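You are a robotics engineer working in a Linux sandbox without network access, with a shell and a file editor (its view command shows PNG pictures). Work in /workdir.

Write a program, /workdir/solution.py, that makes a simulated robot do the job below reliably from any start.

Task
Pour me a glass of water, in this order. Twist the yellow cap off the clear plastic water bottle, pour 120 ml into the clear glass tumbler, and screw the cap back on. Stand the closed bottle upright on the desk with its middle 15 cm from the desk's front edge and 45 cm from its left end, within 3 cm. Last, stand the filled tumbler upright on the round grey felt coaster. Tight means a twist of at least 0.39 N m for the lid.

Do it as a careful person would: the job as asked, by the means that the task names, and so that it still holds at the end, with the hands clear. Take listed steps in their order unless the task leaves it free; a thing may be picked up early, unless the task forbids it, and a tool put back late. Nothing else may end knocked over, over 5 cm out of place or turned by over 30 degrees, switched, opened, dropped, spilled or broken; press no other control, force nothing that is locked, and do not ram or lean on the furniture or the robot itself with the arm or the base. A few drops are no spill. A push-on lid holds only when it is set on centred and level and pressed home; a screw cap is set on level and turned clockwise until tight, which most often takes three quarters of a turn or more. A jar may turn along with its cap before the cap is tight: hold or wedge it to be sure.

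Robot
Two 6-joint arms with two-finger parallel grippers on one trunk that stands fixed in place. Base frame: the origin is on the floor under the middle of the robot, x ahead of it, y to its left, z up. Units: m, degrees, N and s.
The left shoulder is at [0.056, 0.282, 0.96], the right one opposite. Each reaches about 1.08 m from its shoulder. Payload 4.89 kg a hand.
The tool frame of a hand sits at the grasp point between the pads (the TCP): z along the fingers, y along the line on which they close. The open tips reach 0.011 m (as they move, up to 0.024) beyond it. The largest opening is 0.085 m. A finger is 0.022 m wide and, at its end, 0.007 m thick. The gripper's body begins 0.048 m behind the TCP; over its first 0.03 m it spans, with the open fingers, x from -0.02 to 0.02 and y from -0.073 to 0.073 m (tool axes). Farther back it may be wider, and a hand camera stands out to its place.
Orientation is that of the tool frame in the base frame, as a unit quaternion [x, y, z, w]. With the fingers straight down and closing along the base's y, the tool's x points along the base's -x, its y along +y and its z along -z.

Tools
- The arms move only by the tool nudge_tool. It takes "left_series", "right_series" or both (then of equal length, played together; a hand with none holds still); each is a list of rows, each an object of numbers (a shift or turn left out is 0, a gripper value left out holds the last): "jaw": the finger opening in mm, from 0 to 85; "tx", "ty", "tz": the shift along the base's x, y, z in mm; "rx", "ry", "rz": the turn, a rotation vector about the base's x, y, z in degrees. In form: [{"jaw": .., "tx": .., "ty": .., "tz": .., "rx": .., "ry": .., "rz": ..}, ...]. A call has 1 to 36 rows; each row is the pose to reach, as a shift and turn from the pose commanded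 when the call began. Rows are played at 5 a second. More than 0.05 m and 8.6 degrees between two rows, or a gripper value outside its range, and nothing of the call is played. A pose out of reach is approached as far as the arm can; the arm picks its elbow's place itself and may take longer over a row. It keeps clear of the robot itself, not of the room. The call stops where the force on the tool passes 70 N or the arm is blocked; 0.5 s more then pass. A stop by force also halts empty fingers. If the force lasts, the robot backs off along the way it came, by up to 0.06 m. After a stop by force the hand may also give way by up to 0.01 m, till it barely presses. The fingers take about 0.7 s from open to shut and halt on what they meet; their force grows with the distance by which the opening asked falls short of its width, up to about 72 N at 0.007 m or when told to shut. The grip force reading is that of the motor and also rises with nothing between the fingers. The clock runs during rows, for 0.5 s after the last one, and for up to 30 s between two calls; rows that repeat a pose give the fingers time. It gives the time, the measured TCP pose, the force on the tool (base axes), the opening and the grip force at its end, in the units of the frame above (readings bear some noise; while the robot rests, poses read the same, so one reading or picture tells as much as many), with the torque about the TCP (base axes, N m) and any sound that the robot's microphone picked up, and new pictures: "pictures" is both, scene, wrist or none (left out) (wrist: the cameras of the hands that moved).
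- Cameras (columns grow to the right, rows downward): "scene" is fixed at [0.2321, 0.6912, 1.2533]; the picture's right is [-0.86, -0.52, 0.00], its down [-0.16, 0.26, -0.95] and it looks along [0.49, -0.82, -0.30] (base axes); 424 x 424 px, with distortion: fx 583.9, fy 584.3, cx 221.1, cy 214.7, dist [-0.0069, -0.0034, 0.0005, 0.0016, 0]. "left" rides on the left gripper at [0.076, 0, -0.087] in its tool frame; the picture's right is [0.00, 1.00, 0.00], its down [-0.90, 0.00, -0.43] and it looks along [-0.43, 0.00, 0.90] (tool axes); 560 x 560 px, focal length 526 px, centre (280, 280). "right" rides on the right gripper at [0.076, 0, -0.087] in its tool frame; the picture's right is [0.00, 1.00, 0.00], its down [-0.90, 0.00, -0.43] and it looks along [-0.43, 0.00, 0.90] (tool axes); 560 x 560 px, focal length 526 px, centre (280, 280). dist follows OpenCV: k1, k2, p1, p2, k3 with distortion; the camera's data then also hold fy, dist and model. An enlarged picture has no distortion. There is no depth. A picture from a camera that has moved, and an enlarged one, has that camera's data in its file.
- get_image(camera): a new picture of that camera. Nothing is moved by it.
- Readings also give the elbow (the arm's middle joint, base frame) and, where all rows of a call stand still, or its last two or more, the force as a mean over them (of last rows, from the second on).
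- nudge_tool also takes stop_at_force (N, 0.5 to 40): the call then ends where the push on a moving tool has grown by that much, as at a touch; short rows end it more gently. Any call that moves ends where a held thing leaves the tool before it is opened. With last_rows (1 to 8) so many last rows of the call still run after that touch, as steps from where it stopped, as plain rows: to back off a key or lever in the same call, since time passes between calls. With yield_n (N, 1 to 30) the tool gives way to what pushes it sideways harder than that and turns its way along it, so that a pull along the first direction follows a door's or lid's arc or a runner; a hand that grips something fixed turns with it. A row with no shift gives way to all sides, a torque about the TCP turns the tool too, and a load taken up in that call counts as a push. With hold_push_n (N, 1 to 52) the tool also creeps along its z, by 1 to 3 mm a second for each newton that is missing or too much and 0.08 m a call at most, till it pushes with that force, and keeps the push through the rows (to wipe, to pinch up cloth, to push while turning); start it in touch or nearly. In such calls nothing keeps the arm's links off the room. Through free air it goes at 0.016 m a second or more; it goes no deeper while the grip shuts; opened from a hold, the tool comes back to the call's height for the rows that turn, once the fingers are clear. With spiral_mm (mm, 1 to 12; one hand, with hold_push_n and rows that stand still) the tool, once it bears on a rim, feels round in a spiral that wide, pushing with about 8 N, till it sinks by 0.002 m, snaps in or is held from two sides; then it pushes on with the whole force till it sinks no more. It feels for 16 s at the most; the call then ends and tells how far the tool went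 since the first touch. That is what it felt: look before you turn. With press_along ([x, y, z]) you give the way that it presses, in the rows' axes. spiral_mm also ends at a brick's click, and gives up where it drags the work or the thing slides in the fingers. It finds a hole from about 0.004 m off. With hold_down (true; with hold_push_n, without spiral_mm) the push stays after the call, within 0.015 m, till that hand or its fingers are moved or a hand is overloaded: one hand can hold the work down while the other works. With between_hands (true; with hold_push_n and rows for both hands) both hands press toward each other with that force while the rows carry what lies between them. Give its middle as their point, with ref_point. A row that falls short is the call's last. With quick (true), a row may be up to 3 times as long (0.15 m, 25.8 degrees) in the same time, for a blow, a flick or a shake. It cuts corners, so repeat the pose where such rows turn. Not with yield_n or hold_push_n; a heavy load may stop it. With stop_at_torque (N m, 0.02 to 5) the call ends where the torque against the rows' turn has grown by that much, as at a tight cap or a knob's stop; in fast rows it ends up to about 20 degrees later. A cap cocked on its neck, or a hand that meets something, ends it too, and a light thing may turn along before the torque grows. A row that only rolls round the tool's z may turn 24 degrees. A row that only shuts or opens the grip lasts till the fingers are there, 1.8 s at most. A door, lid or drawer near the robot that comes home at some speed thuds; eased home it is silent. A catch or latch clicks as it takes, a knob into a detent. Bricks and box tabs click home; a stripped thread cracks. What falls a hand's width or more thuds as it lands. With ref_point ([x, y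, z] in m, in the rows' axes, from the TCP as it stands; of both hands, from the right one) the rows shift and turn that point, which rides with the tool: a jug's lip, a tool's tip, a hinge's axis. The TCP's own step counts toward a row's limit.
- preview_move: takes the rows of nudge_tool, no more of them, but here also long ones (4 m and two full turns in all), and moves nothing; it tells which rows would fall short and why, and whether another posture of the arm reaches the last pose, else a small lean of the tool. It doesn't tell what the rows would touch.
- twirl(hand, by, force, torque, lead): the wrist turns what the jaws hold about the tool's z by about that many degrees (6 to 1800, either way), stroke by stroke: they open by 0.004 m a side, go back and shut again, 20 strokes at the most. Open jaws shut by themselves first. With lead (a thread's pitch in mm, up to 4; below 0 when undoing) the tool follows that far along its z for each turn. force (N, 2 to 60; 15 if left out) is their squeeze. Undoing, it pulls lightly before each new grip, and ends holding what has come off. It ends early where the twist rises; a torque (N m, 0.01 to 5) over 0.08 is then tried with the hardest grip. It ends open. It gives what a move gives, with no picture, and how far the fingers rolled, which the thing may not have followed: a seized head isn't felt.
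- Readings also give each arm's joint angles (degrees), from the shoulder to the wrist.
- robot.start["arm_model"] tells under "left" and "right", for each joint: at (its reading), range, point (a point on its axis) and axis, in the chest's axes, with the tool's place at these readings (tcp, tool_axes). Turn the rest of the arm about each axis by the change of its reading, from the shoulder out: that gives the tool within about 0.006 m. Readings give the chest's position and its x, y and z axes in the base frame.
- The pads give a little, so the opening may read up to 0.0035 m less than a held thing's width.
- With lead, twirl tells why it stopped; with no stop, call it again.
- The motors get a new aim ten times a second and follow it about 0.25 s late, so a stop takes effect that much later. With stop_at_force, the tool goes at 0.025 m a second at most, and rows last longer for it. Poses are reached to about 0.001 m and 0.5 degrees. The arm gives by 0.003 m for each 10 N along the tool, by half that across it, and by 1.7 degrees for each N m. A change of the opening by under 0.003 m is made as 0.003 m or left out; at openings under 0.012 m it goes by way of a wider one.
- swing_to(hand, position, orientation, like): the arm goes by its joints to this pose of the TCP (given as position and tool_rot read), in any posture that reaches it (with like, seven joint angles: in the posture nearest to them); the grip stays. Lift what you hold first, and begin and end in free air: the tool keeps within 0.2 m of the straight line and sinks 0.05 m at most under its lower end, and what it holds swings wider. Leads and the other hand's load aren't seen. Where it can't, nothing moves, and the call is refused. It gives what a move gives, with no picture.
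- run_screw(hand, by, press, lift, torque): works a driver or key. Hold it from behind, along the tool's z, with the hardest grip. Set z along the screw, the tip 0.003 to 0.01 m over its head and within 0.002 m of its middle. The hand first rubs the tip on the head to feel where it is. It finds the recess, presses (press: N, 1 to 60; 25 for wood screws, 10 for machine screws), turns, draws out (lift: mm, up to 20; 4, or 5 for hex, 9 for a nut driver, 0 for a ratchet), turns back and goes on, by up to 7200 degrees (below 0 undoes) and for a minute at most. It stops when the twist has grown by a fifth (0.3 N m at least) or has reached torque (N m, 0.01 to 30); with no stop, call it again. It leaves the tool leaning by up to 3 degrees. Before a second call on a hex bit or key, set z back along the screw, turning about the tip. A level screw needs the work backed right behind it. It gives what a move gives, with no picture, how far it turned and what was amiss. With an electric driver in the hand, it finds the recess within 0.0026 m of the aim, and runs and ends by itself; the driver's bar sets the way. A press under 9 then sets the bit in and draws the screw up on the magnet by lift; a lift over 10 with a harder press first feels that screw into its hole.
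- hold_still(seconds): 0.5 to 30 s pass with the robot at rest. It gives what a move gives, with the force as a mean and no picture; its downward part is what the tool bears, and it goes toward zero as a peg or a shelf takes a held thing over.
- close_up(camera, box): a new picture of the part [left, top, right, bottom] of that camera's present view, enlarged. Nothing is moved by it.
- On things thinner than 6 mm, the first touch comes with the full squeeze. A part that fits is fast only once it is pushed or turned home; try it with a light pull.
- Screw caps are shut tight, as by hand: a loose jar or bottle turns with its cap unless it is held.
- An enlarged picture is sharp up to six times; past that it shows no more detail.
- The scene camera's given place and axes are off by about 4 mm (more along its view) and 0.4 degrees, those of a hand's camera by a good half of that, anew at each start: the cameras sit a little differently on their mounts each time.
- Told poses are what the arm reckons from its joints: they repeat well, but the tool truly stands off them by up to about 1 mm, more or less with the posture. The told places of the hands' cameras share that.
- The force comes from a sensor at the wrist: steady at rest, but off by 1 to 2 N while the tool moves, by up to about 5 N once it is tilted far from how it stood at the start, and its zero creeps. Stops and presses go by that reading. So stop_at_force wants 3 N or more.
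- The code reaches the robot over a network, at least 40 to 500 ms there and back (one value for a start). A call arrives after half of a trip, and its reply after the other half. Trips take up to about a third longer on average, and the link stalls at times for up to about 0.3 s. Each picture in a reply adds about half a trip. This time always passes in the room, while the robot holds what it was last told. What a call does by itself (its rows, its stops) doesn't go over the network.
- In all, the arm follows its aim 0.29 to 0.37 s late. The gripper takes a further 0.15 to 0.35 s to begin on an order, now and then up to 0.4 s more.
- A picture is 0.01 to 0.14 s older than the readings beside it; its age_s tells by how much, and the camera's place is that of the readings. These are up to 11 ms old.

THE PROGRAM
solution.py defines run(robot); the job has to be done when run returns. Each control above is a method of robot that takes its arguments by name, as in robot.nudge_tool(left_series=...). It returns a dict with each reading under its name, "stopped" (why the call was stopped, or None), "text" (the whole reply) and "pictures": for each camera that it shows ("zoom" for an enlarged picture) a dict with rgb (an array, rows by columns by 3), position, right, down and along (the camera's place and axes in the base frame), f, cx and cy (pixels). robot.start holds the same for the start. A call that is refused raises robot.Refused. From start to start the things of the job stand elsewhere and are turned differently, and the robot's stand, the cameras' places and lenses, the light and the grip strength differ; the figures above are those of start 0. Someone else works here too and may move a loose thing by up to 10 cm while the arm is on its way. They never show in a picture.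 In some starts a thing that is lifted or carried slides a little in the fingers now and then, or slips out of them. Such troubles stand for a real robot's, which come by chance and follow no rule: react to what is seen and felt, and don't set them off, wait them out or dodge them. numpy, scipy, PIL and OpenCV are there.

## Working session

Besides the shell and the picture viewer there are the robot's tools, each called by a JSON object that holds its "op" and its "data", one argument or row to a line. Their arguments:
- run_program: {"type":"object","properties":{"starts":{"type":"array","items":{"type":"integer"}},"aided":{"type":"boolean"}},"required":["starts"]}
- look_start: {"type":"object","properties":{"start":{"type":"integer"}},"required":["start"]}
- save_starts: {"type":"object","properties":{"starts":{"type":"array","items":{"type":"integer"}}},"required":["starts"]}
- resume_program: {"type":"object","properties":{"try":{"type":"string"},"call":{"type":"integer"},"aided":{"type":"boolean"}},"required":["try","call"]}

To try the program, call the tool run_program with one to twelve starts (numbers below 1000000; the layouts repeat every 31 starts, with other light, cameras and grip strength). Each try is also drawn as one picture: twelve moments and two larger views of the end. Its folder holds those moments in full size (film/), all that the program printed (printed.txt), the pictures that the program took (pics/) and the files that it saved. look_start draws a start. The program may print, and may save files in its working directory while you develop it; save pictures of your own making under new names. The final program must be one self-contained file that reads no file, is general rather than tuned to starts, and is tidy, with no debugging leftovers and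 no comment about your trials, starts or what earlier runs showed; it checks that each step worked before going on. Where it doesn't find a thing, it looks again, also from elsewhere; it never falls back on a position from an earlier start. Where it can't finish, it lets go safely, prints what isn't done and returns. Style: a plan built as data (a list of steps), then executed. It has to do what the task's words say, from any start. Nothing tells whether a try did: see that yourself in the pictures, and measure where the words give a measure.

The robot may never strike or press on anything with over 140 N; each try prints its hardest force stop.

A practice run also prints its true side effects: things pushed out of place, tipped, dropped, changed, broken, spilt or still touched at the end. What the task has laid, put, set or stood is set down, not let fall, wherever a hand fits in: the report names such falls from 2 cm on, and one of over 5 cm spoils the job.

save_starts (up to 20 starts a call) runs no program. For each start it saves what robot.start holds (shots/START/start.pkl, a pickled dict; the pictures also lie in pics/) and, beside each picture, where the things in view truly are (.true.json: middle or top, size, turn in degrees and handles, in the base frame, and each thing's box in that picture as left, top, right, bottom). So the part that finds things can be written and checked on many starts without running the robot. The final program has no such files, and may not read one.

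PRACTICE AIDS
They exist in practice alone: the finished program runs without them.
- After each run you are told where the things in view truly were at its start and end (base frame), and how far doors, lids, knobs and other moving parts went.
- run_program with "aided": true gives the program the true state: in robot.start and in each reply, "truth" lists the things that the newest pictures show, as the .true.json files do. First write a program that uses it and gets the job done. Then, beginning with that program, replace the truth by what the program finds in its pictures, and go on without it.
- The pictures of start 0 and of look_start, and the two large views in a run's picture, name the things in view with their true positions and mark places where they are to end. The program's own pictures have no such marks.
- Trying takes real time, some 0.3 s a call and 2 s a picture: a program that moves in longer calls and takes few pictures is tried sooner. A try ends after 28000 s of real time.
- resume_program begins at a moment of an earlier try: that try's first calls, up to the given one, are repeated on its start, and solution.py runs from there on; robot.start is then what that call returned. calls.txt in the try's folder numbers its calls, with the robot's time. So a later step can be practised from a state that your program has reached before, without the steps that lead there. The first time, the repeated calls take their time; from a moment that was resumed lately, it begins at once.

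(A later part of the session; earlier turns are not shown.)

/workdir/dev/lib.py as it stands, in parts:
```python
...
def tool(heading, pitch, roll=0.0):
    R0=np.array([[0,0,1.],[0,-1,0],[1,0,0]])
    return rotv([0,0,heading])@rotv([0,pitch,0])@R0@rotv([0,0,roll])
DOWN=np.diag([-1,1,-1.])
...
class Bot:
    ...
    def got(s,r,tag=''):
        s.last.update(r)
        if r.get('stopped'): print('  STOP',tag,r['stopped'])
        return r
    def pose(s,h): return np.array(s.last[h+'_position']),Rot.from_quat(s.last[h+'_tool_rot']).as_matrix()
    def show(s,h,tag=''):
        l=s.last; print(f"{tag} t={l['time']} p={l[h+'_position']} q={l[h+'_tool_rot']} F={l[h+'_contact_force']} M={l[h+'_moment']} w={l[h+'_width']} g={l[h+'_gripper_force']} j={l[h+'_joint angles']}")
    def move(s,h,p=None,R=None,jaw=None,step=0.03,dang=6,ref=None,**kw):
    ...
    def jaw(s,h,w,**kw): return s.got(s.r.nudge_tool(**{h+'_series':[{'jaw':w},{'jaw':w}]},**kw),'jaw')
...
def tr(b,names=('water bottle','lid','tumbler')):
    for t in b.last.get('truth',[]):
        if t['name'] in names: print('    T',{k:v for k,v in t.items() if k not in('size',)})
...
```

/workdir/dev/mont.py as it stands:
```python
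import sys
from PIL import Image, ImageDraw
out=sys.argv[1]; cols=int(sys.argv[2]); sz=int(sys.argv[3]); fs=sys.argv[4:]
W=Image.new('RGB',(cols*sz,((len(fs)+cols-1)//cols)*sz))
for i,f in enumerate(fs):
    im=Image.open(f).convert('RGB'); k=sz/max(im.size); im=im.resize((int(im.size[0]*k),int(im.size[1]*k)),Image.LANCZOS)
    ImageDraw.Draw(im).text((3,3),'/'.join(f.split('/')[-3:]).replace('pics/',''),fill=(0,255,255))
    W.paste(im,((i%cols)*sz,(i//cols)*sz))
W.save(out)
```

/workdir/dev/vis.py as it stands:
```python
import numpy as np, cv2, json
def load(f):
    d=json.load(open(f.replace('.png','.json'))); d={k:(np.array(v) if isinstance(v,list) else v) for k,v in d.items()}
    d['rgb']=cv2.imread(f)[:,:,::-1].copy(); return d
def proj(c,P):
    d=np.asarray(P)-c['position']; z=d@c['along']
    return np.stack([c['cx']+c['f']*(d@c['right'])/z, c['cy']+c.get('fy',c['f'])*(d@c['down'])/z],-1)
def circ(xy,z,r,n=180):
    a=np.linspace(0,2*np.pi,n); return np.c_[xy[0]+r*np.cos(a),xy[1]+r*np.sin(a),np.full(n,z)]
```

View /tmp/a.png

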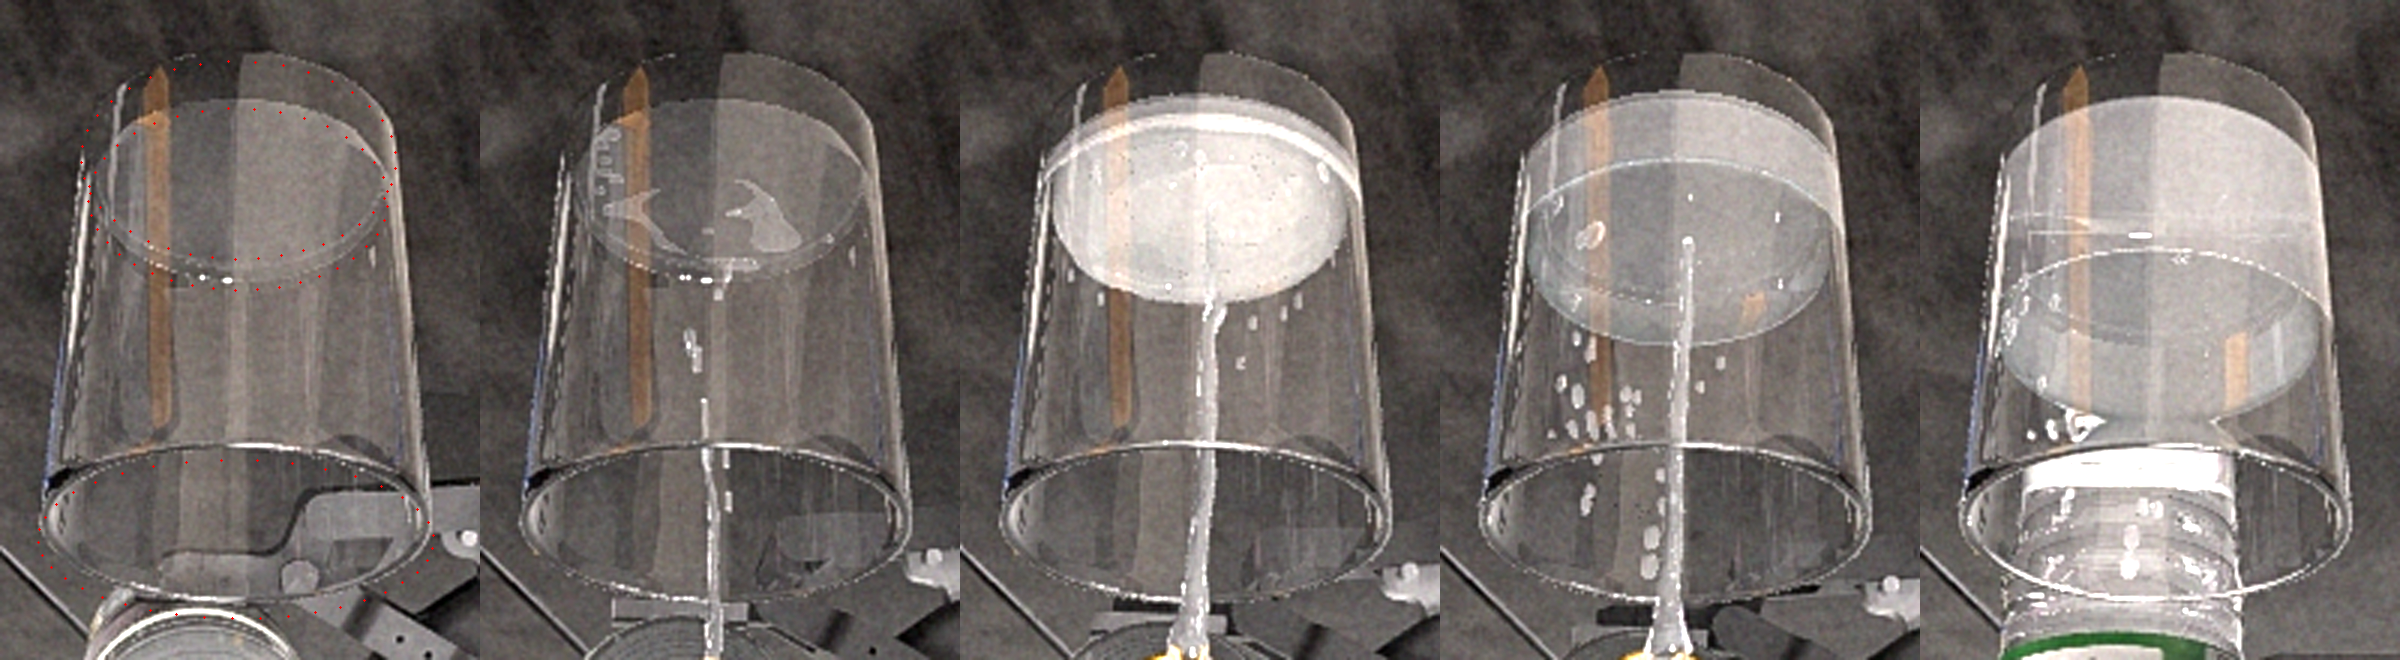

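```bash
cd /workdir/runs; ls -l --time-style=full-iso */printed.txt */solution.py | awk '{print $7,$9}'; cd ../dev; cat >> vis.py <<'EOF'
def ray(c,u,v):
    d=c['along']+c['right']*(u-c['cx'])/c['f']+c['down']*(v-c['cy'])/c.get('fy',c['f']); return d
def hit(c,u,v,z):
    d=ray(c,u,v); return c['position']+d*(z-c['position'][2])/d[2]
EOF
python3 - <<'EOF'
from vis import *
from scipy.optimize import least_squares
c=load('../runs/006_start0/pics/140_right.png')
def P(x,y,i=0): return ((x-480*i+0.5)/3-0.5+200,(y+0.5)/3-0.5+60)
# extremes of circles: top(near), bottom(far), left, right
def fit(top,bot,l,r,i):
    def res(x):
        u=proj(c,circ(x[:2],x[2],x[3],720)); 
        return [u[:,1].min()-P(0,top)[1],u[:,1].max()-P(0,bot)[1],u[:,0].min()-P(l,0,i)[0],u[:,0].max()-P(r,0,i)[0],(x[1]+0.045)*1e4]
    return least_squares(res,[0.838,-0.045,0.8,0.035],x_scale=0.001).x
print('rim',fit(441,603,41,433,0))
print('inner bottom',fit(98,272,100,388,0))
print('w195',fit(159,345,1526,1838,3))
print('w214',fit(249,422,2003,2323,4))
EOF
```

```text
08:56:15.223396443 004_start0/printed.txt
08:53:40.761904393 004_start0/solution.py
09:02:47.207412976 005_start0/printed.txt
08:58:16.840516630 005_start0/solution.py
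09:35:24.687495540 006_start0/printed.txt
09:04:28.223955354 006_start0/solution.py
rim [ 0.83798171 -0.045       0.83791873  0.03983355]
inner bottom [ 0.83696688 -0.045       0.75600332  0.03165987]
w195 [ 0.83731968 -0.045       0.77340719  0.03418562]
w214 [ 0.83697642 -0.045       0.79416195  0.0342483 ]
```

```bash
cd /workdir/dev; cat >> lib.py <<'EOF'
def both(b,pl,pr,Rl=DOWN,Rr=DOWN,**kw):
    S={}
    for h,p,R in (('left',pl,Rl),('right',pr,Rr)):
        p0,R0=b.pose(h); S[h]=np.r_[(np.array(p)-p0)*1000,Rot.from_matrix(R@R0.T).as_rotvec(degrees=True)]
    n=int(np.ceil(max(max(np.linalg.norm(d[:3])/40,np.linalg.norm(d[3:])/7) for d in S.values())))
    return b.got(b.r.nudge_tool(**{h+'_series':[dict(zip(('tx','ty','tz','rx','ry','rz'),map(float,d*i/n))) for i in range(1,n+1)] for h,d in S.items()},**kw))
EOF
cat > e4.py <<'EOF'
def run(robot):
    b=Bot(robot)
    both(b,[0.68,0.38,1.2],[0.68,-0.10,1.2],pictures='wrist')
    both(b,[0.68,0.12,1.2],[0.68,-0.36,1.2],pictures='wrist')
    b.show('left'); b.show('right')
EOF
cat lib.py e4.py > ../solution.py
```

```text
(no output)
```

{"op": "run_program", "data": {
  "starts": [1,2,4,7,9,12,13,14,15,17,24,30]
}}

```text
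start 1: the program ran to its end; ended at 6 s after 2 calls; force stops 0; side effects: none; picture: runs/007_start1/film.png
truly, at the start (base frame, m): water bottle middle [0.867, 0.39, 0.856], turned -143.0 degrees; tumbler middle [0.826, -0.051, 0.796], turned 0.0 degrees; desk front strip top [0.81, -0.6, 0.75], turned -90.0 degrees; grey felt coaster middle [0.792, -0.345, 0.752], turned -142.0 degrees; lid middle [0.867, 0.39, 0.96], turned -143.0 degrees
truly, at the end (base frame, m): water bottle middle [0.867, 0.39, 0.856], turned -143.0 degrees; tumbler middle [0.826, -0.051, 0.796], turned 0.0 degrees; desk front strip top [0.81, -0.6, 0.75], turned -90.0 degrees; grey felt coaster middle [0.792, -0.345, 0.752], turned -142.0 degrees; lid middle [0.867, 0.39, 0.96], turned -143.0 degrees
 t=5.7 p=[0.6808, 0.1208, 1.1996] q=[0.0, 1.0, 0.0, -0.001] F=[-0.3, -0.4, 0.1] M=[0.04, -0.04, 0.0] w=0.0851 g=0.0 j=[14.5, 27.9, 0.0, 46.4, 74.2, 89.9, 14.5]
 t=5.7 p=[0.6806, -0.3588, 1.2006] q=[0.0, 1.0, 0.0, 0.001] F=[0.4, -0.5, -0.2] M=[0.08, 0.04, 0.0] w=0.0851 g=0.0 j=[-6.8, 17.0, 0.0, 61.8, 78.9, 90.0, -6.8]

start 2: the program ran to its end; ended at 6 s after 2 calls; force stops 0; side effects: none; picture: runs/007_start2/film.png
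truly, at the start (base frame, m): water bottle middle [0.89, 0.121, 0.856], turned -27.0 degrees; tumbler middle [0.872, -0.116, 0.796], turned 109.0 degrees; grey felt coaster middle [0.68, -0.202, 0.752], turned -91.0 degrees; lid middle [0.89, 0.121, 0.96], turned -27.0 degrees
truly, at the end (base frame, m): water bottle middle [0.89, 0.121, 0.856], turned -27.0 degrees; tumbler middle [0.872, -0.116, 0.796], turned 109.0 degrees; desk front strip top [0.76, -0.65, 0.75], turned -90.0 degrees; grey felt coaster middle [0.68, -0.202, 0.752], turned -91.0 degrees; lid middle [0.89, 0.121, 0.96], turned -27.0 degrees
 t=6.2 p=[0.6804, 0.1218, 1.1999] q=[0.0, 1.0, -0.001, 0.0] F=[0.0, 0.4, 0.6] M=[-0.1, -0.01, 0.0] w=0.0851 g=0.1 j=[14.4, 27.7, 0.0, 46.7, 74.4, 89.9, 14.4]
 t=6.2 p=[0.6811, -0.3597, 1.2] q=[0.0, 1.0, 0.0, 0.0] F=[0.5, -0.2, -0.1] M=[0.03, 0.06, 0.0] w=0.0851 g=0.0 j=[-6.8, 17.1, 0.0, 61.8, 78.9, 90.0, -6.9]

start 4: the program ran to its end; ended at 7 s after 2 calls; force stops 0; side effects: none; picture: runs/007_start4/film.png
truly, at the start (base frame, m): water bottle middle [0.943, -0.068, 0.856], turned -126.0 degrees; tumbler middle [0.855, -0.221, 0.796], turned 103.0 degrees; desk front strip top [0.76, -0.65, 0.75], turned -90.0 degrees; grey felt coaster middle [0.733, -0.345, 0.752], turned 84.0 degrees
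truly, at the end (base frame, m): water bottle middle [0.943, -0.068, 0.856], turned -126.0 degrees; tumbler middle [0.855, -0.221, 0.796], turned 103.0 degrees; desk front strip top [0.76, -0.65, 0.75], turned -90.0 degrees; grey felt coaster middle [0.733, -0.345, 0.752], turned 84.0 degrees; lid middle [0.943, -0.068, 0.96], turned -126.0 degrees
 t=6.7 p=[0.6797, 0.1192, 1.2005] q=[0.0, 1.0, 0.0, 0.0] F=[0.3, 0.4, -0.1] M=[-0.06, 0.06, 0.0] w=0.085 g=0.2 j=[14.6, 27.9, 0.0, 46.3, 74.1, 90.0, 14.6]
 t=6.7 p=[0.6808, -0.3597, 1.1997] q=[0.001, 1.0, 0.0, 0.0] F=[0.1, 0.0, 0.2] M=[0.01, -0.01, 0.0] w=0.085 g=0.1 j=[-6.9, 17.0, 0.0, 61.8, 78.8, 90.0, -6.8]

start 7: the program ran to its end; ended at 6 s after 2 calls; force stops 0; side effects: none; picture: runs/007_start7/film.png
truly, at the start (base frame, m): water bottle middle [0.79, 0.343, 0.856], turned 85.0 degrees; tumbler middle [0.941, -0.11, 0.796], turned -166.0 degrees; grey felt coaster middle [0.79, -0.126, 0.752], turned -179.0 degrees; lid middle [0.79, 0.343, 0.96], turned 85.0 degrees
truly, at the end (base frame, m): water bottle middle [0.79, 0.343, 0.856], turned 85.0 degrees; tumbler middle [0.941, -0.11, 0.796], turned -166.0 degrees; desk front strip top [0.81, -0.55, 0.75], turned -90.0 degrees; grey felt coaster middle [0.79, -0.126, 0.752], turned -179.0 degrees; lid middle [0.79, 0.343, 0.96], turned 85.0 degrees
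 t=5.0 p=[0.6803, 0.1206, 1.1994] q=[0.0, 1.0, 0.002, 0.0] F=[0.2, 0.4, -0.1] M=[-0.05, 0.01, 0.01] w=0.0853 g=0.1 j=[14.6, 27.9, 0.0, 46.5, 74.3, 90.2, 14.6]
 t=5.0 p=[0.6807, -0.3595, 1.2009] q=[0.0, 1.0, 0.002, 0.0] F=[0.9, 0.6, 0.3] M=[-0.09, 0.12, 0.0] w=0.0853 g=0.0 j=[-6.9, 17.0, 0.0, 61.8, 78.8, 89.8, -6.9]

start 9: the program ran to its end; ended at 5 s after 2 calls; force stops 0; side effects: none; picture: runs/007_start9/film.png
truly, at the start (base frame, m): water bottle middle [0.767, 0.193, 0.856], turned -170.0 degrees; tumbler middle [0.904, -0.194, 0.796], turned -178.0 degrees; grey felt coaster middle [0.732, -0.126, 0.752], turned 51.0 degrees; lid middle [0.767, 0.193, 0.96], turned -170.0 degrees
truly, at the end (base frame, m): water bottle middle [0.767, 0.193, 0.856], turned -170.0 degrees; tumbler middle [0.904, -0.194, 0.796], turned -178.0 degrees; desk front strip top [0.76, -0.65, 0.75], turned -90.0 degrees; grey felt coaster middle [0.732, -0.126, 0.752], turned 51.0 degrees; lid middle [0.767, 0.193, 0.96], turned -170.0 degrees
 t=5.3 p=[0.6806, 0.1205, 1.2003] q=[0.0, 1.0, 0.0, -0.001] F=[0.0, -0.1, -0.7] M=[0.03, 0.01, 0.0] w=0.0853 g=0.1 j=[14.5, 27.9, 0.0, 46.3, 74.1, 90.0, 14.6]
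 t=5.3 p=[0.6807, -0.3607, 1.2005] q=[0.0, 1.0, 0.001, 0.0] F=[0.4, 0.4, 0.0] M=[-0.05, 0.06, 0.0] w=0.0853 g=0.2 j=[-7.0, 17.0, 0.0, 61.9, 78.8, 89.9, -7.0]

start 12: the program ran to its end; ended at 6 s after 2 calls; force stops 0; side effects: none; picture: runs/007_start12/film.png
truly, at the start (base frame, m): water bottle middle [0.843, 0.052, 0.856], turned 52.0 degrees; tumbler middle [0.932, -0.227, 0.796], turned 51.0 degrees; grey felt coaster middle [0.788, -0.384, 0.752], turned 26.0 degrees; lid middle [0.843, 0.052, 0.96], turned 52.0 degrees
truly, at the end (base frame, m): water bottle middle [0.843, 0.052, 0.856], turned 52.0 degrees; tumbler middle [0.932, -0.227, 0.796], turned 51.0 degrees; desk front strip top [0.81, -0.65, 0.75], turned -90.0 degrees; grey felt coaster middle [0.788, -0.384, 0.752], turned 26.0 degrees; lid middle [0.843, 0.052, 0.96], turned 52.0 degrees
 t=5.7 p=[0.6809, 0.1209, 1.2007] q=[0.0, 1.0, 0.0, 0.0] F=[0.0, 0.9, -0.3] M=[-0.13, -0.02, -0.01] w=0.0851 g=0.1 j=[14.5, 27.9, 0.0, 46.2, 74.1, 90.0, 14.5]
 t=5.7 p=[0.681, -0.36, 1.2003] q=[0.0, 1.0, 0.0, 0.0] F=[0.4, 0.0, 0.6] M=[0.0, 0.07, 0.0] w=0.0851 g=0.1 j=[-6.8, 17.1, 0.0, 61.7, 78.8, 90.0, -6.8]

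start 13: the program ran to its end; ended at 6 s after 2 calls; force stops 0; side effects: none; picture: runs/007_start13/film.png
truly, at the start (base frame, m): water bottle middle [0.849, -0.021, 0.856], turned -1.0 degrees; tumbler middle [0.727, -0.048, 0.796], turned -63.0 degrees; grey felt coaster middle [0.805, -0.324, 0.752], turned -50.0 degrees; lid middle [0.849, -0.021, 0.96], turned -1.0 degrees
truly, at the end (base frame, m): water bottle middle [0.849, -0.021, 0.856], turned -1.0 degrees; tumbler middle [0.727, -0.048, 0.796], turned -63.0 degrees; desk front strip top [0.76, -0.6, 0.75], turned -90.0 degrees; grey felt coaster middle [0.805, -0.324, 0.752], turned -50.0 degrees; lid middle [0.849, -0.021, 0.96], turned -1.0 degrees
 t=5.6 p=[0.6803, 0.1202, 1.2003] q=[0.001, 1.0, 0.001, -0.001] F=[-0.1, 0.2, -0.1] M=[-0.05, -0.02, 0.02] w=0.0853 g=0.0 j=[14.6, 27.9, 0.0, 46.3, 74.1, 90.1, 14.5]
 t=5.6 p=[0.6806, -0.3607, 1.2003] q=[0.001, 1.0, 0.0, 0.0] F=[0.0, 0.0, 0.3] M=[0.0, 0.01, 0.0] w=0.0853 g=0.0 j=[-6.9, 17.0, 0.0, 61.8, 78.8, 90.0, -6.8]

start 14: the program ran to its end; ended at 5 s after 2 calls; force stops 0; side effects: none; picture: runs/007_start14/film.png
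truly, at the start (base frame, m): water bottle middle [0.964, 0.229, 0.856], turned 95.0 degrees; tumbler middle [0.89, -0.104, 0.796], turned -143.0 degrees; grey felt coaster middle [0.765, -0.173, 0.752], turned -174.0 degrees
truly, at the end (base frame, m): water bottle middle [0.964, 0.229, 0.856], turned 95.0 degrees; tumbler middle [0.89, -0.104, 0.796], turned -143.0 degrees; desk front strip top [0.81, -0.6, 0.75], turned -90.0 degrees; grey felt coaster middle [0.765, -0.173, 0.752], turned -174.0 degrees; lid middle [0.964, 0.229, 0.96], turned 95.0 degrees
 t=5.4 p=[0.6804, 0.1202, 1.1998] q=[0.0, 1.0, 0.0, 0.0] F=[0.2, 0.0, 0.3] M=[-0.01, 0.03, 0.0] w=0.0853 g=0.0 j=[14.6, 27.8, 0.0, 46.5, 74.3, 90.0, 14.6]
 t=5.4 p=[0.6807, -0.3592, 1.2004] q=[-0.001, 1.0, 0.001, -0.001] F=[0.4, 0.0, 1.2] M=[0.0, 0.05, 0.01] w=0.0853 g=0.0 j=[-6.8, 17.1, 0.0, 61.8, 78.7, 89.9, -6.9]

start 15: the program ran to its end; ended at 6 s after 2 calls; force stops 0; side effects: none; picture: runs/007_start15/film.png
truly, at the start (base frame, m): water bottle middle [0.791, 0.306, 0.856], turned 84.0 degrees; tumbler middle [0.99, -0.029, 0.796], turned 3.0 degrees; grey felt coaster middle [0.738, -0.287, 0.752], turned 30.0 degrees; lid middle [0.791, 0.306, 0.96], turned 84.0 degrees
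truly, at the end (base frame, m): water bottle middle [0.791, 0.306, 0.856], turned 84.0 degrees; tumbler middle [0.99, -0.029, 0.796], turned 3.0 degrees; desk front strip top [0.76, -0.6, 0.75], turned -90.0 degrees; grey felt coaster middle [0.738, -0.287, 0.752], turned 30.0 degrees; lid middle [0.791, 0.306, 0.96], turned 84.0 degrees
 t=5.4 p=[0.6806, 0.121, 1.2005] q=[-0.001, 1.0, 0.0, -0.001] F=[0.4, 0.0, 0.3] M=[0.0, 0.04, -0.01] w=0.0853 g=0.0 j=[14.5, 27.9, 0.0, 46.3, 74.1, 90.0, 14.6]
 t=5.4 p=[0.68, -0.3606, 1.2007] q=[0.0, 1.0, 0.0, 0.0] F=[0.0, 0.1, -0.6] M=[-0.02, 0.01, 0.01] w=0.0853 g=0.0 j=[-7.0, 16.9, 0.0, 61.9, 78.8, 90.0, -7.0]

start 17: the program ran to its end; ended at 5 s after 2 calls; force stops 0; side effects: none; picture: runs/007_start17/film.png
truly, at the start (base frame, m): water bottle middle [0.729, 0.085, 0.856], turned 37.0 degrees; tumbler middle [0.888, 0.164, 0.796], turned 89.0 degrees; grey felt coaster middle [0.742, -0.207, 0.752], turned -82.0 degrees; lid middle [0.729, 0.085, 0.96], turned 36.0 degrees
truly, at the end (base frame, m): water bottle middle [0.729, 0.085, 0.856], turned 37.0 degrees; tumbler middle [0.888, 0.164, 0.796], turned 89.0 degrees; desk front strip top [0.81, -0.6, 0.75], turned -90.0 degrees; grey felt coaster middle [0.742, -0.207, 0.752], turned -82.0 degrees; lid middle [0.729, 0.085, 0.96], turned 36.0 degrees
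 t=4.8 p=[0.6801, 0.1212, 1.1995] q=[0.0, 1.0, -0.001, 0.0] F=[-0.5, -0.1, 0.0] M=[0.0, -0.07, -0.01] w=0.0853 g=0.2 j=[14.5, 27.7, 0.0, 46.7, 74.4, 89.9, 14.4]
 t=4.8 p=[0.6803, -0.3604, 1.1999] q=[0.0, 1.0, 0.0, 0.001] F=[-0.5, -0.2, -0.5] M=[0.02, -0.05, 0.03] w=0.0853 g=0.1 j=[-6.9, 16.9, 0.0, 62.0, 79.0, 90.0, -6.9]

start 24: the program ran to its end; ended at 5 s after 2 calls; force stops 0; side effects: none; picture: runs/007_start24/film.png
truly, at the start (base frame, m): water bottle middle [0.725, 0.148, 0.856], turned 49.0 degrees; tumbler middle [0.946, 0.218, 0.796], turned -77.0 degrees; grey felt coaster middle [0.735, -0.217, 0.752], turned 50.0 degrees; lid middle [0.725, 0.148, 0.96], turned 49.0 degrees
truly, at the end (base frame, m): water bottle middle [0.725, 0.148, 0.856], turned 49.0 degrees; tumbler middle [0.946, 0.218, 0.796], turned -77.0 degrees; desk front strip top [0.81, -0.55, 0.75], turned -90.0 degrees; grey felt coaster middle [0.735, -0.217, 0.752], turned 50.0 degrees; lid middle [0.725, 0.148, 0.96], turned 49.0 degrees
 t=5.1 p=[0.6809, 0.1204, 1.1994] q=[0.0, 1.0, 0.0, 0.0] F=[-0.5, 0.8, 0.2] M=[-0.12, -0.06, -0.01] w=0.0853 g=0.0 j=[14.6, 27.9, 0.0, 46.4, 74.3, 90.0, 14.6]
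 t=5.1 p=[0.6808, -0.3589, 1.1996] q=[0.0, 1.0, 0.0, 0.0] F=[-0.2, 0.6, -0.6] M=[-0.08, -0.04, 0.0] w=0.0853 g=0.1 j=[-6.8, 17.0, 0.0, 61.9, 79.0, 90.0, -6.8]

start 30: the program ran to its end; ended at 6 s after 2 calls; force stops 0; side effects: none; picture: runs/007_start30/film.png
truly, at the start (base frame, m): water bottle middle [0.784, 0.045, 0.856], turned 151.0 degrees; tumbler middle [1.007, -0.028, 0.796], turned 176.0 degrees; grey felt coaster middle [0.867, -0.321, 0.752], turned 143.0 degrees; lid middle [0.784, 0.045, 0.96], turned 151.0 degrees
truly, at the end (base frame, m): water bottle middle [0.784, 0.045, 0.856], turned 151.0 degrees; tumbler middle [1.007, -0.028, 0.796], turned 176.0 degrees; desk front strip top [0.81, -0.6, 0.75], turned -90.0 degrees; grey felt coaster middle [0.867, -0.321, 0.752], turned 143.0 degrees; lid middle [0.784, 0.045, 0.96], turned 151.0 degrees
 t=5.1 p=[0.6801, 0.1192, 1.2] q=[0.0, 1.0, 0.0, 0.001] F=[-0.2, 0.0, 0.4] M=[0.0, 0.0, 0.01] w=0.0851 g=0.0 j=[14.7, 27.8, 0.0, 46.5, 74.3, 90.0, 14.7]
 t=5.1 p=[0.6798, -0.3607, 1.1996] q=[0.001, 1.0, 0.001, 0.0] F=[-0.2, 0.3, -0.4] M=[-0.06, -0.01, -0.01] w=0.0851 g=0.1 j=[-7.0, 16.8, 0.0, 62.1, 79.0, 89.9, -6.9]
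```

```bash
cd /workdir/runs; ls -l --time-style=full-iso */printed.txt | awk '{print $7,$9}'; ls 00[78]*/pics
```

```text
08:56:15.223396443 004_start0/printed.txt
09:02:47.207412976 005_start0/printed.txt
09:35:24.687495540 006_start0/printed.txt
09:43:06.431515015 007_start1/printed.txt
09:43:51.291516907 007_start12/printed.txt
09:42:28.023513395 007_start13/printed.txt
09:43:03.839514906 007_start14/printed.txt
09:42:28.623513421 007_start15/printed.txt
09:43:07.207515048 007_start17/printed.txt
09:42:29.815513471 007_start2/printed.txt
09:42:27.651513380 007_start24/printed.txt
09:43:51.271516906 007_start30/printed.txt
09:43:49.839516846 007_start4/printed.txt
09:43:47.359516741 007_start7/printed.txt
09:43:11.267515219 007_start9/printed.txt
007_start1/pics:
000_left.json
000_left.png
000_right.json
000_right.png
000_scene.json
000_scene.png
001_left.json
001_left.png
001_right.json
001_right.png
002_left.json
002_left.png
002_right.json
002_right.png

007_start12/pics:
000_left.json
000_left.png
000_right.json
000_right.png
000_scene.json
000_scene.png
001_left.json
001_left.png
001_right.json
001_right.png
002_left.json
002_left.png
002_right.json
002_right.png

007_start13/pics:
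000_left.json
000_left.png
000_right.json
000_right.png
000_scene.json
000_scene.png
001_left.json
001_left.png
001_right.json
001_right.png
002_left.json
002_left.png
002_right.json
002_right.png

007_start14/pics:
000_left.json
000_left.png
000_right.json
000_right.png
000_scene.json
000_scene.png
001_left.json
001_left.png
001_right.json
001_right.png
002_left.json
002_left.png
002_right.json
002_right.png

007_start15/pics:
000_left.json
000_left.png
000_right.json
000_right.png
000_scene.json
000_scene.png
001_left.json
001_left.png
001_right.json
001_right.png
002_left.json
002_left.png
002_right.json
002_right.png

007_start17/pics:
000_left.json
000_left.png
000_right.json
000_right.png
000_scene.json
000_scene.png
001_left.json
001_left.png
001_right.json
001_right.png
002_left.json
002_left.png
002_right.json
002_right.png

007_start2/pics:
000_left.json
000_left.png
000_right.json
000_right.png
000_scene.json
000_scene.png
001_left.json
001_left.png
001_right.json
001_right.png
002_left.json
002_left.png
002_right.json
002_right.png

007_start24/pics:
000_left.json
000_left.png
000_right.json
000_right.png
000_scene.json
000_scene.png
001_left.json
001_left.png
001_right.json
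001_right.png
002_left.json
002_left.png
002_right.json
002_right.png

007_start30/pics:
000_left.json
000_left.png
000_right.json
000_right.png
000_scene.json
000_scene.png
001_left.json
001_left.png
001_right.json
001_right.png
002_left.json
002_left.png
002_right.json
002_right.png

007_start4/pics:
000_left.json
000_left.png
000_right.json
000_right.png
000_scene.json
000_scene.png
001_left.json
001_left.png
001_right.json
001_right.png
002_left.json
002_left.png
002_right.json
002_right.png

007_start7/pics:
000_left.json
000_left.png
000_right.json
000_right.png
000_scene.json
000_scene.png
001_left.json
001_left.png
001_right.json
001_right.png
002_left.json
002_left.png
002_right.json
002_right.png

007_start9/pics:
000_left.json
000_left.png
000_right.json
000_right.png
000_scene.json
000_scene.png
001_left.json
001_left.png
001_right.json
001_right.png
002_left.json
002_left.png
002_right.json
002_right.png
```

```bash
cd /workdir/runs; python3 ../dev/mont.py /tmp/a.png 4 480 $(for s in 14 17 ; do for p in 002_right 001_right 002_left 001_left; do echo 007_start$s/pics/$p.png; done; done) 007_start{9,12,15,30}/pics/001_right.png
```

```text
(no output)
```

View /tmp/a.png

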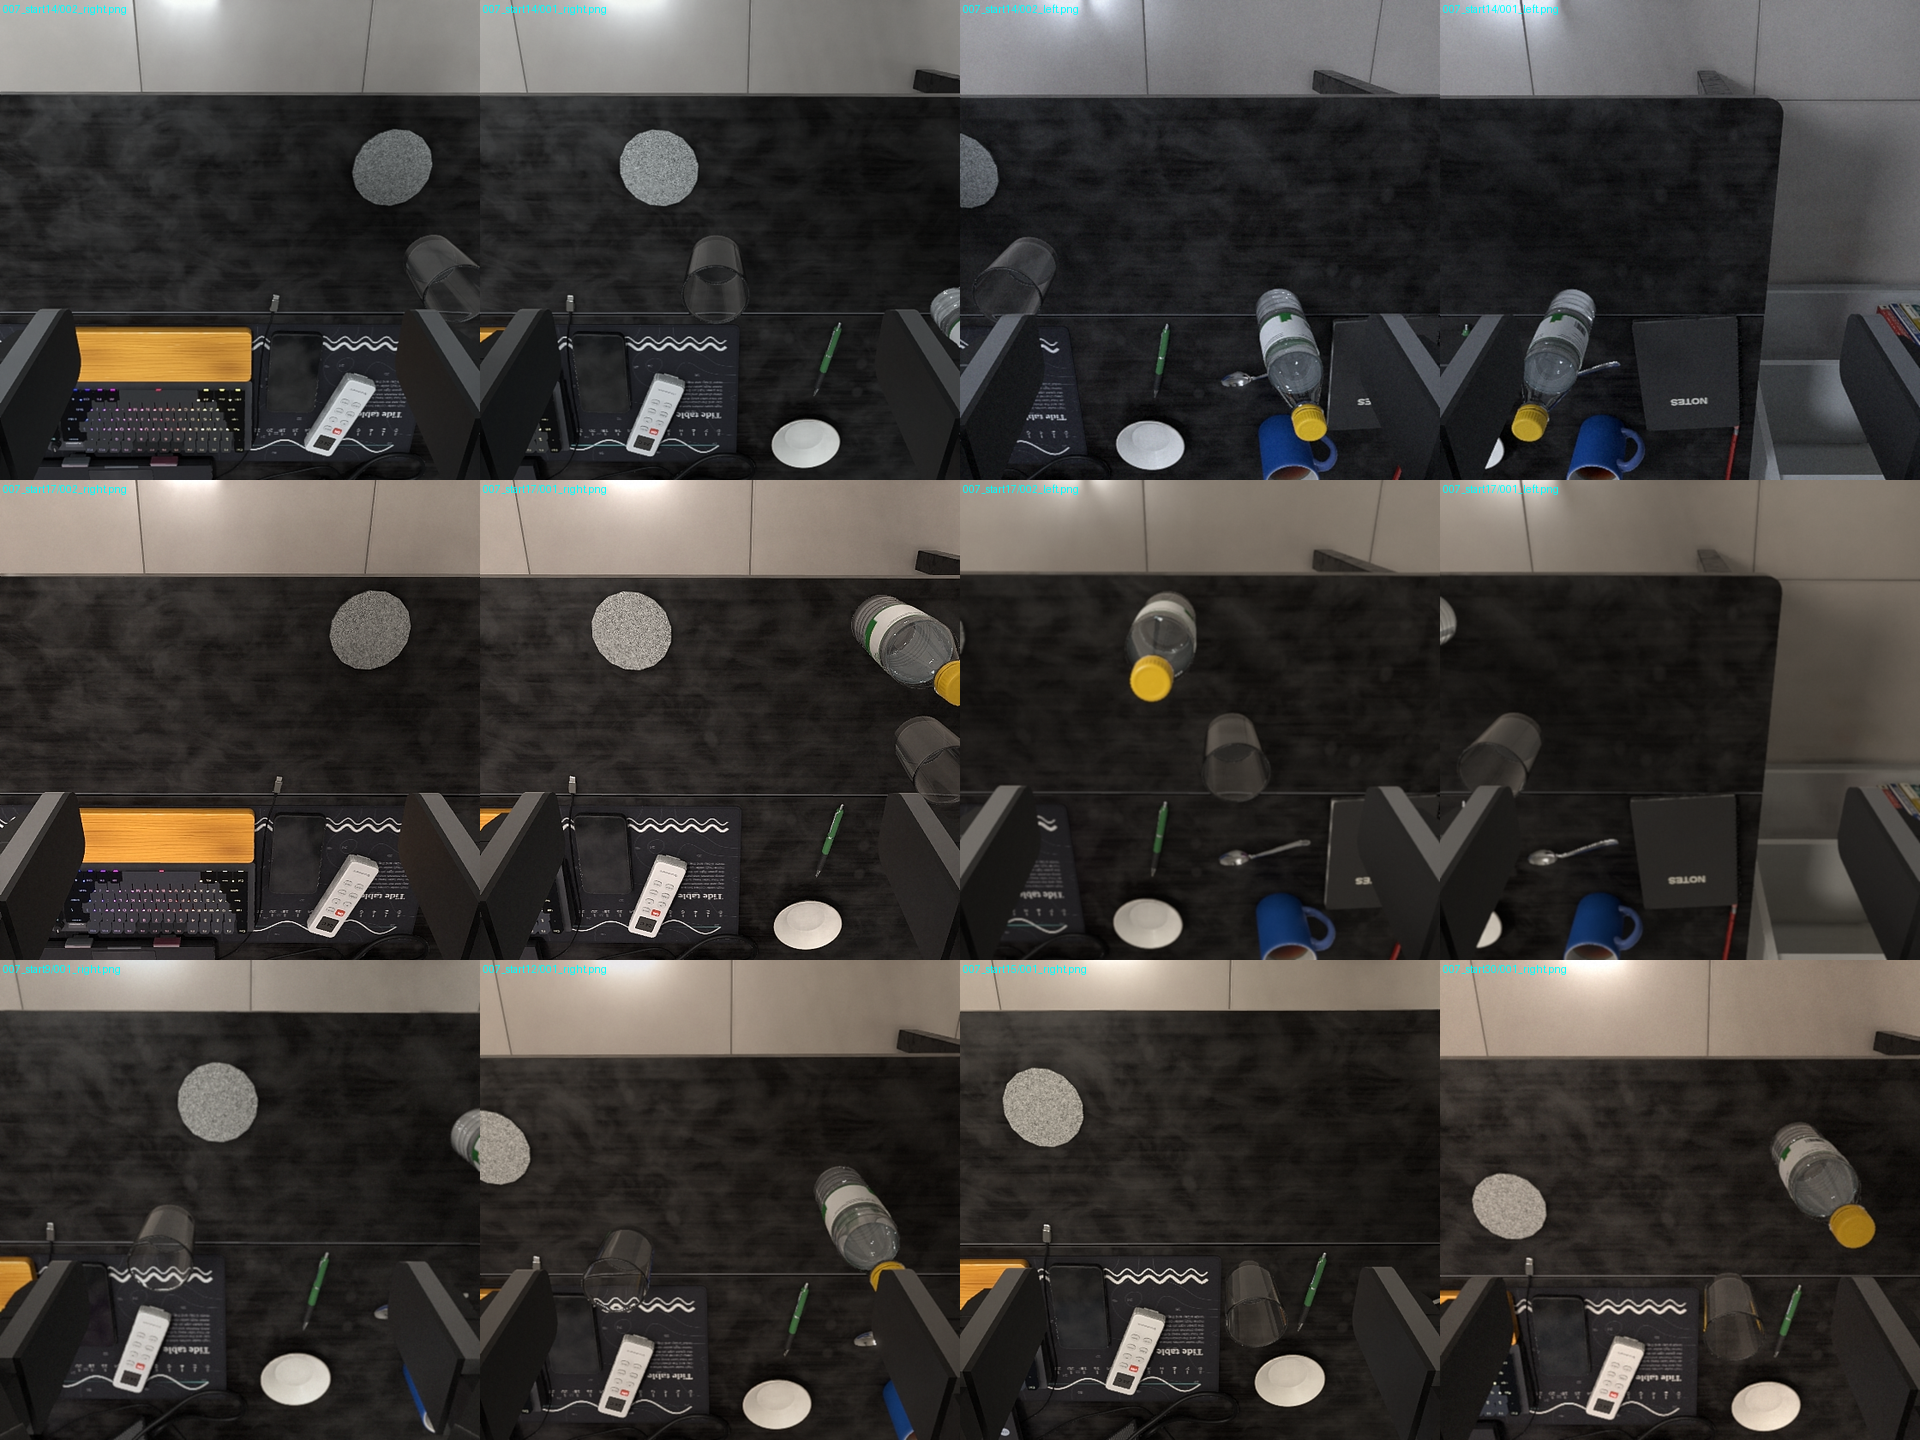

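```bash
cd /workdir/dev; cat >> lib.py <<'EOF'
def under(heading,pitch): return tool(heading,pitch,180)
def where(r,name):
    for t in r['truth']:
        if t['name']==name: return np.array(t['centre'])
EOF
cat > e5.py <<'EOF'
def run(robot):
    b=Bot(robot)
    T=where(robot.start,'tumbler'); C=where(robot.start,'grey felt coaster')
    base=np.array([0.06,-0.42]); d=T[:2]-base; h=np.degrees(np.arctan2(d[1],d[0]))-5
    u=np.array([np.cos(np.radians(h)),np.sin(np.radians(h)),0])
    G=np.r_[T[:2],0.816]
    def zoom(P,half):
        c=b.last['pictures']['right']; d=P-c['position']; z=d@c['along']; x=c['cx']+c['f']*(d@c['right'])/z; y=c['cy']+c['f']*(d@c['down'])/z; s=half*c['f']/z
        s=min(s,279); x=np.clip(x,s,560-s); y=np.clip(y,s,560-s)
        robot.close_up(camera='right',box=[int(x-s),int(y-s),int(x+s),int(y+s)])
    b.move('left',[0.5,0.35,1.2])
    b.move('right',G-0.16*u+[0,0,0.2],under(h,75),pictures='wrist'); zoom(T,0.07)
    R=under(h,42)
    b.move('right',G-0.12*u+[0,0,0.09],R,pictures='wrist'); zoom(T,0.07)
    b.move('right',G-0.075*u,R,pictures='wrist'); zoom(T,0.07); b.show('right')
    T2=where(b.last,'tumbler'); print('moved',T2-T)
    if np.linalg.norm(T2-T)>0.003: return
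    b.move('right',G,R,stop_at_force=5,pictures='wrist'); b.show('right'); tr(b,('tumbler',))
    b.jaw('right',72,pictures='wrist'); b.show('right'); tr(b,('tumbler',))
    b.move('right',G+[0,0,0.04],R,pictures='wrist'); b.show('right'); tr(b,('tumbler',))
    d=C[:2]-base; h=np.degrees(np.arctan2(d[1],d[0]))-5; R=under(h,42);u=np.array([np.cos(np.radians(h)),np.sin(np.radians(h)),0])
    G=np.r_[C[:2],0.821]
    b.move('right',G-0.07*u+[0,0,0.045],R,pictures='wrist'); tr(b,('tumbler','grey felt coaster'))
    b.move('right',G+[0,0,0.012],R,pictures='wrist')
    b.move('right',G+[0,0,-0.006],R,stop_at_force=3,step=0.002); b.show('right')
    b.jaw('right',85); b.move('right',G-0.08*u,R,pictures='both'); tr(b,('tumbler','grey felt coaster'))
EOF
cat lib.py e5.py > ../solution.py
```

```text
(no output)
```

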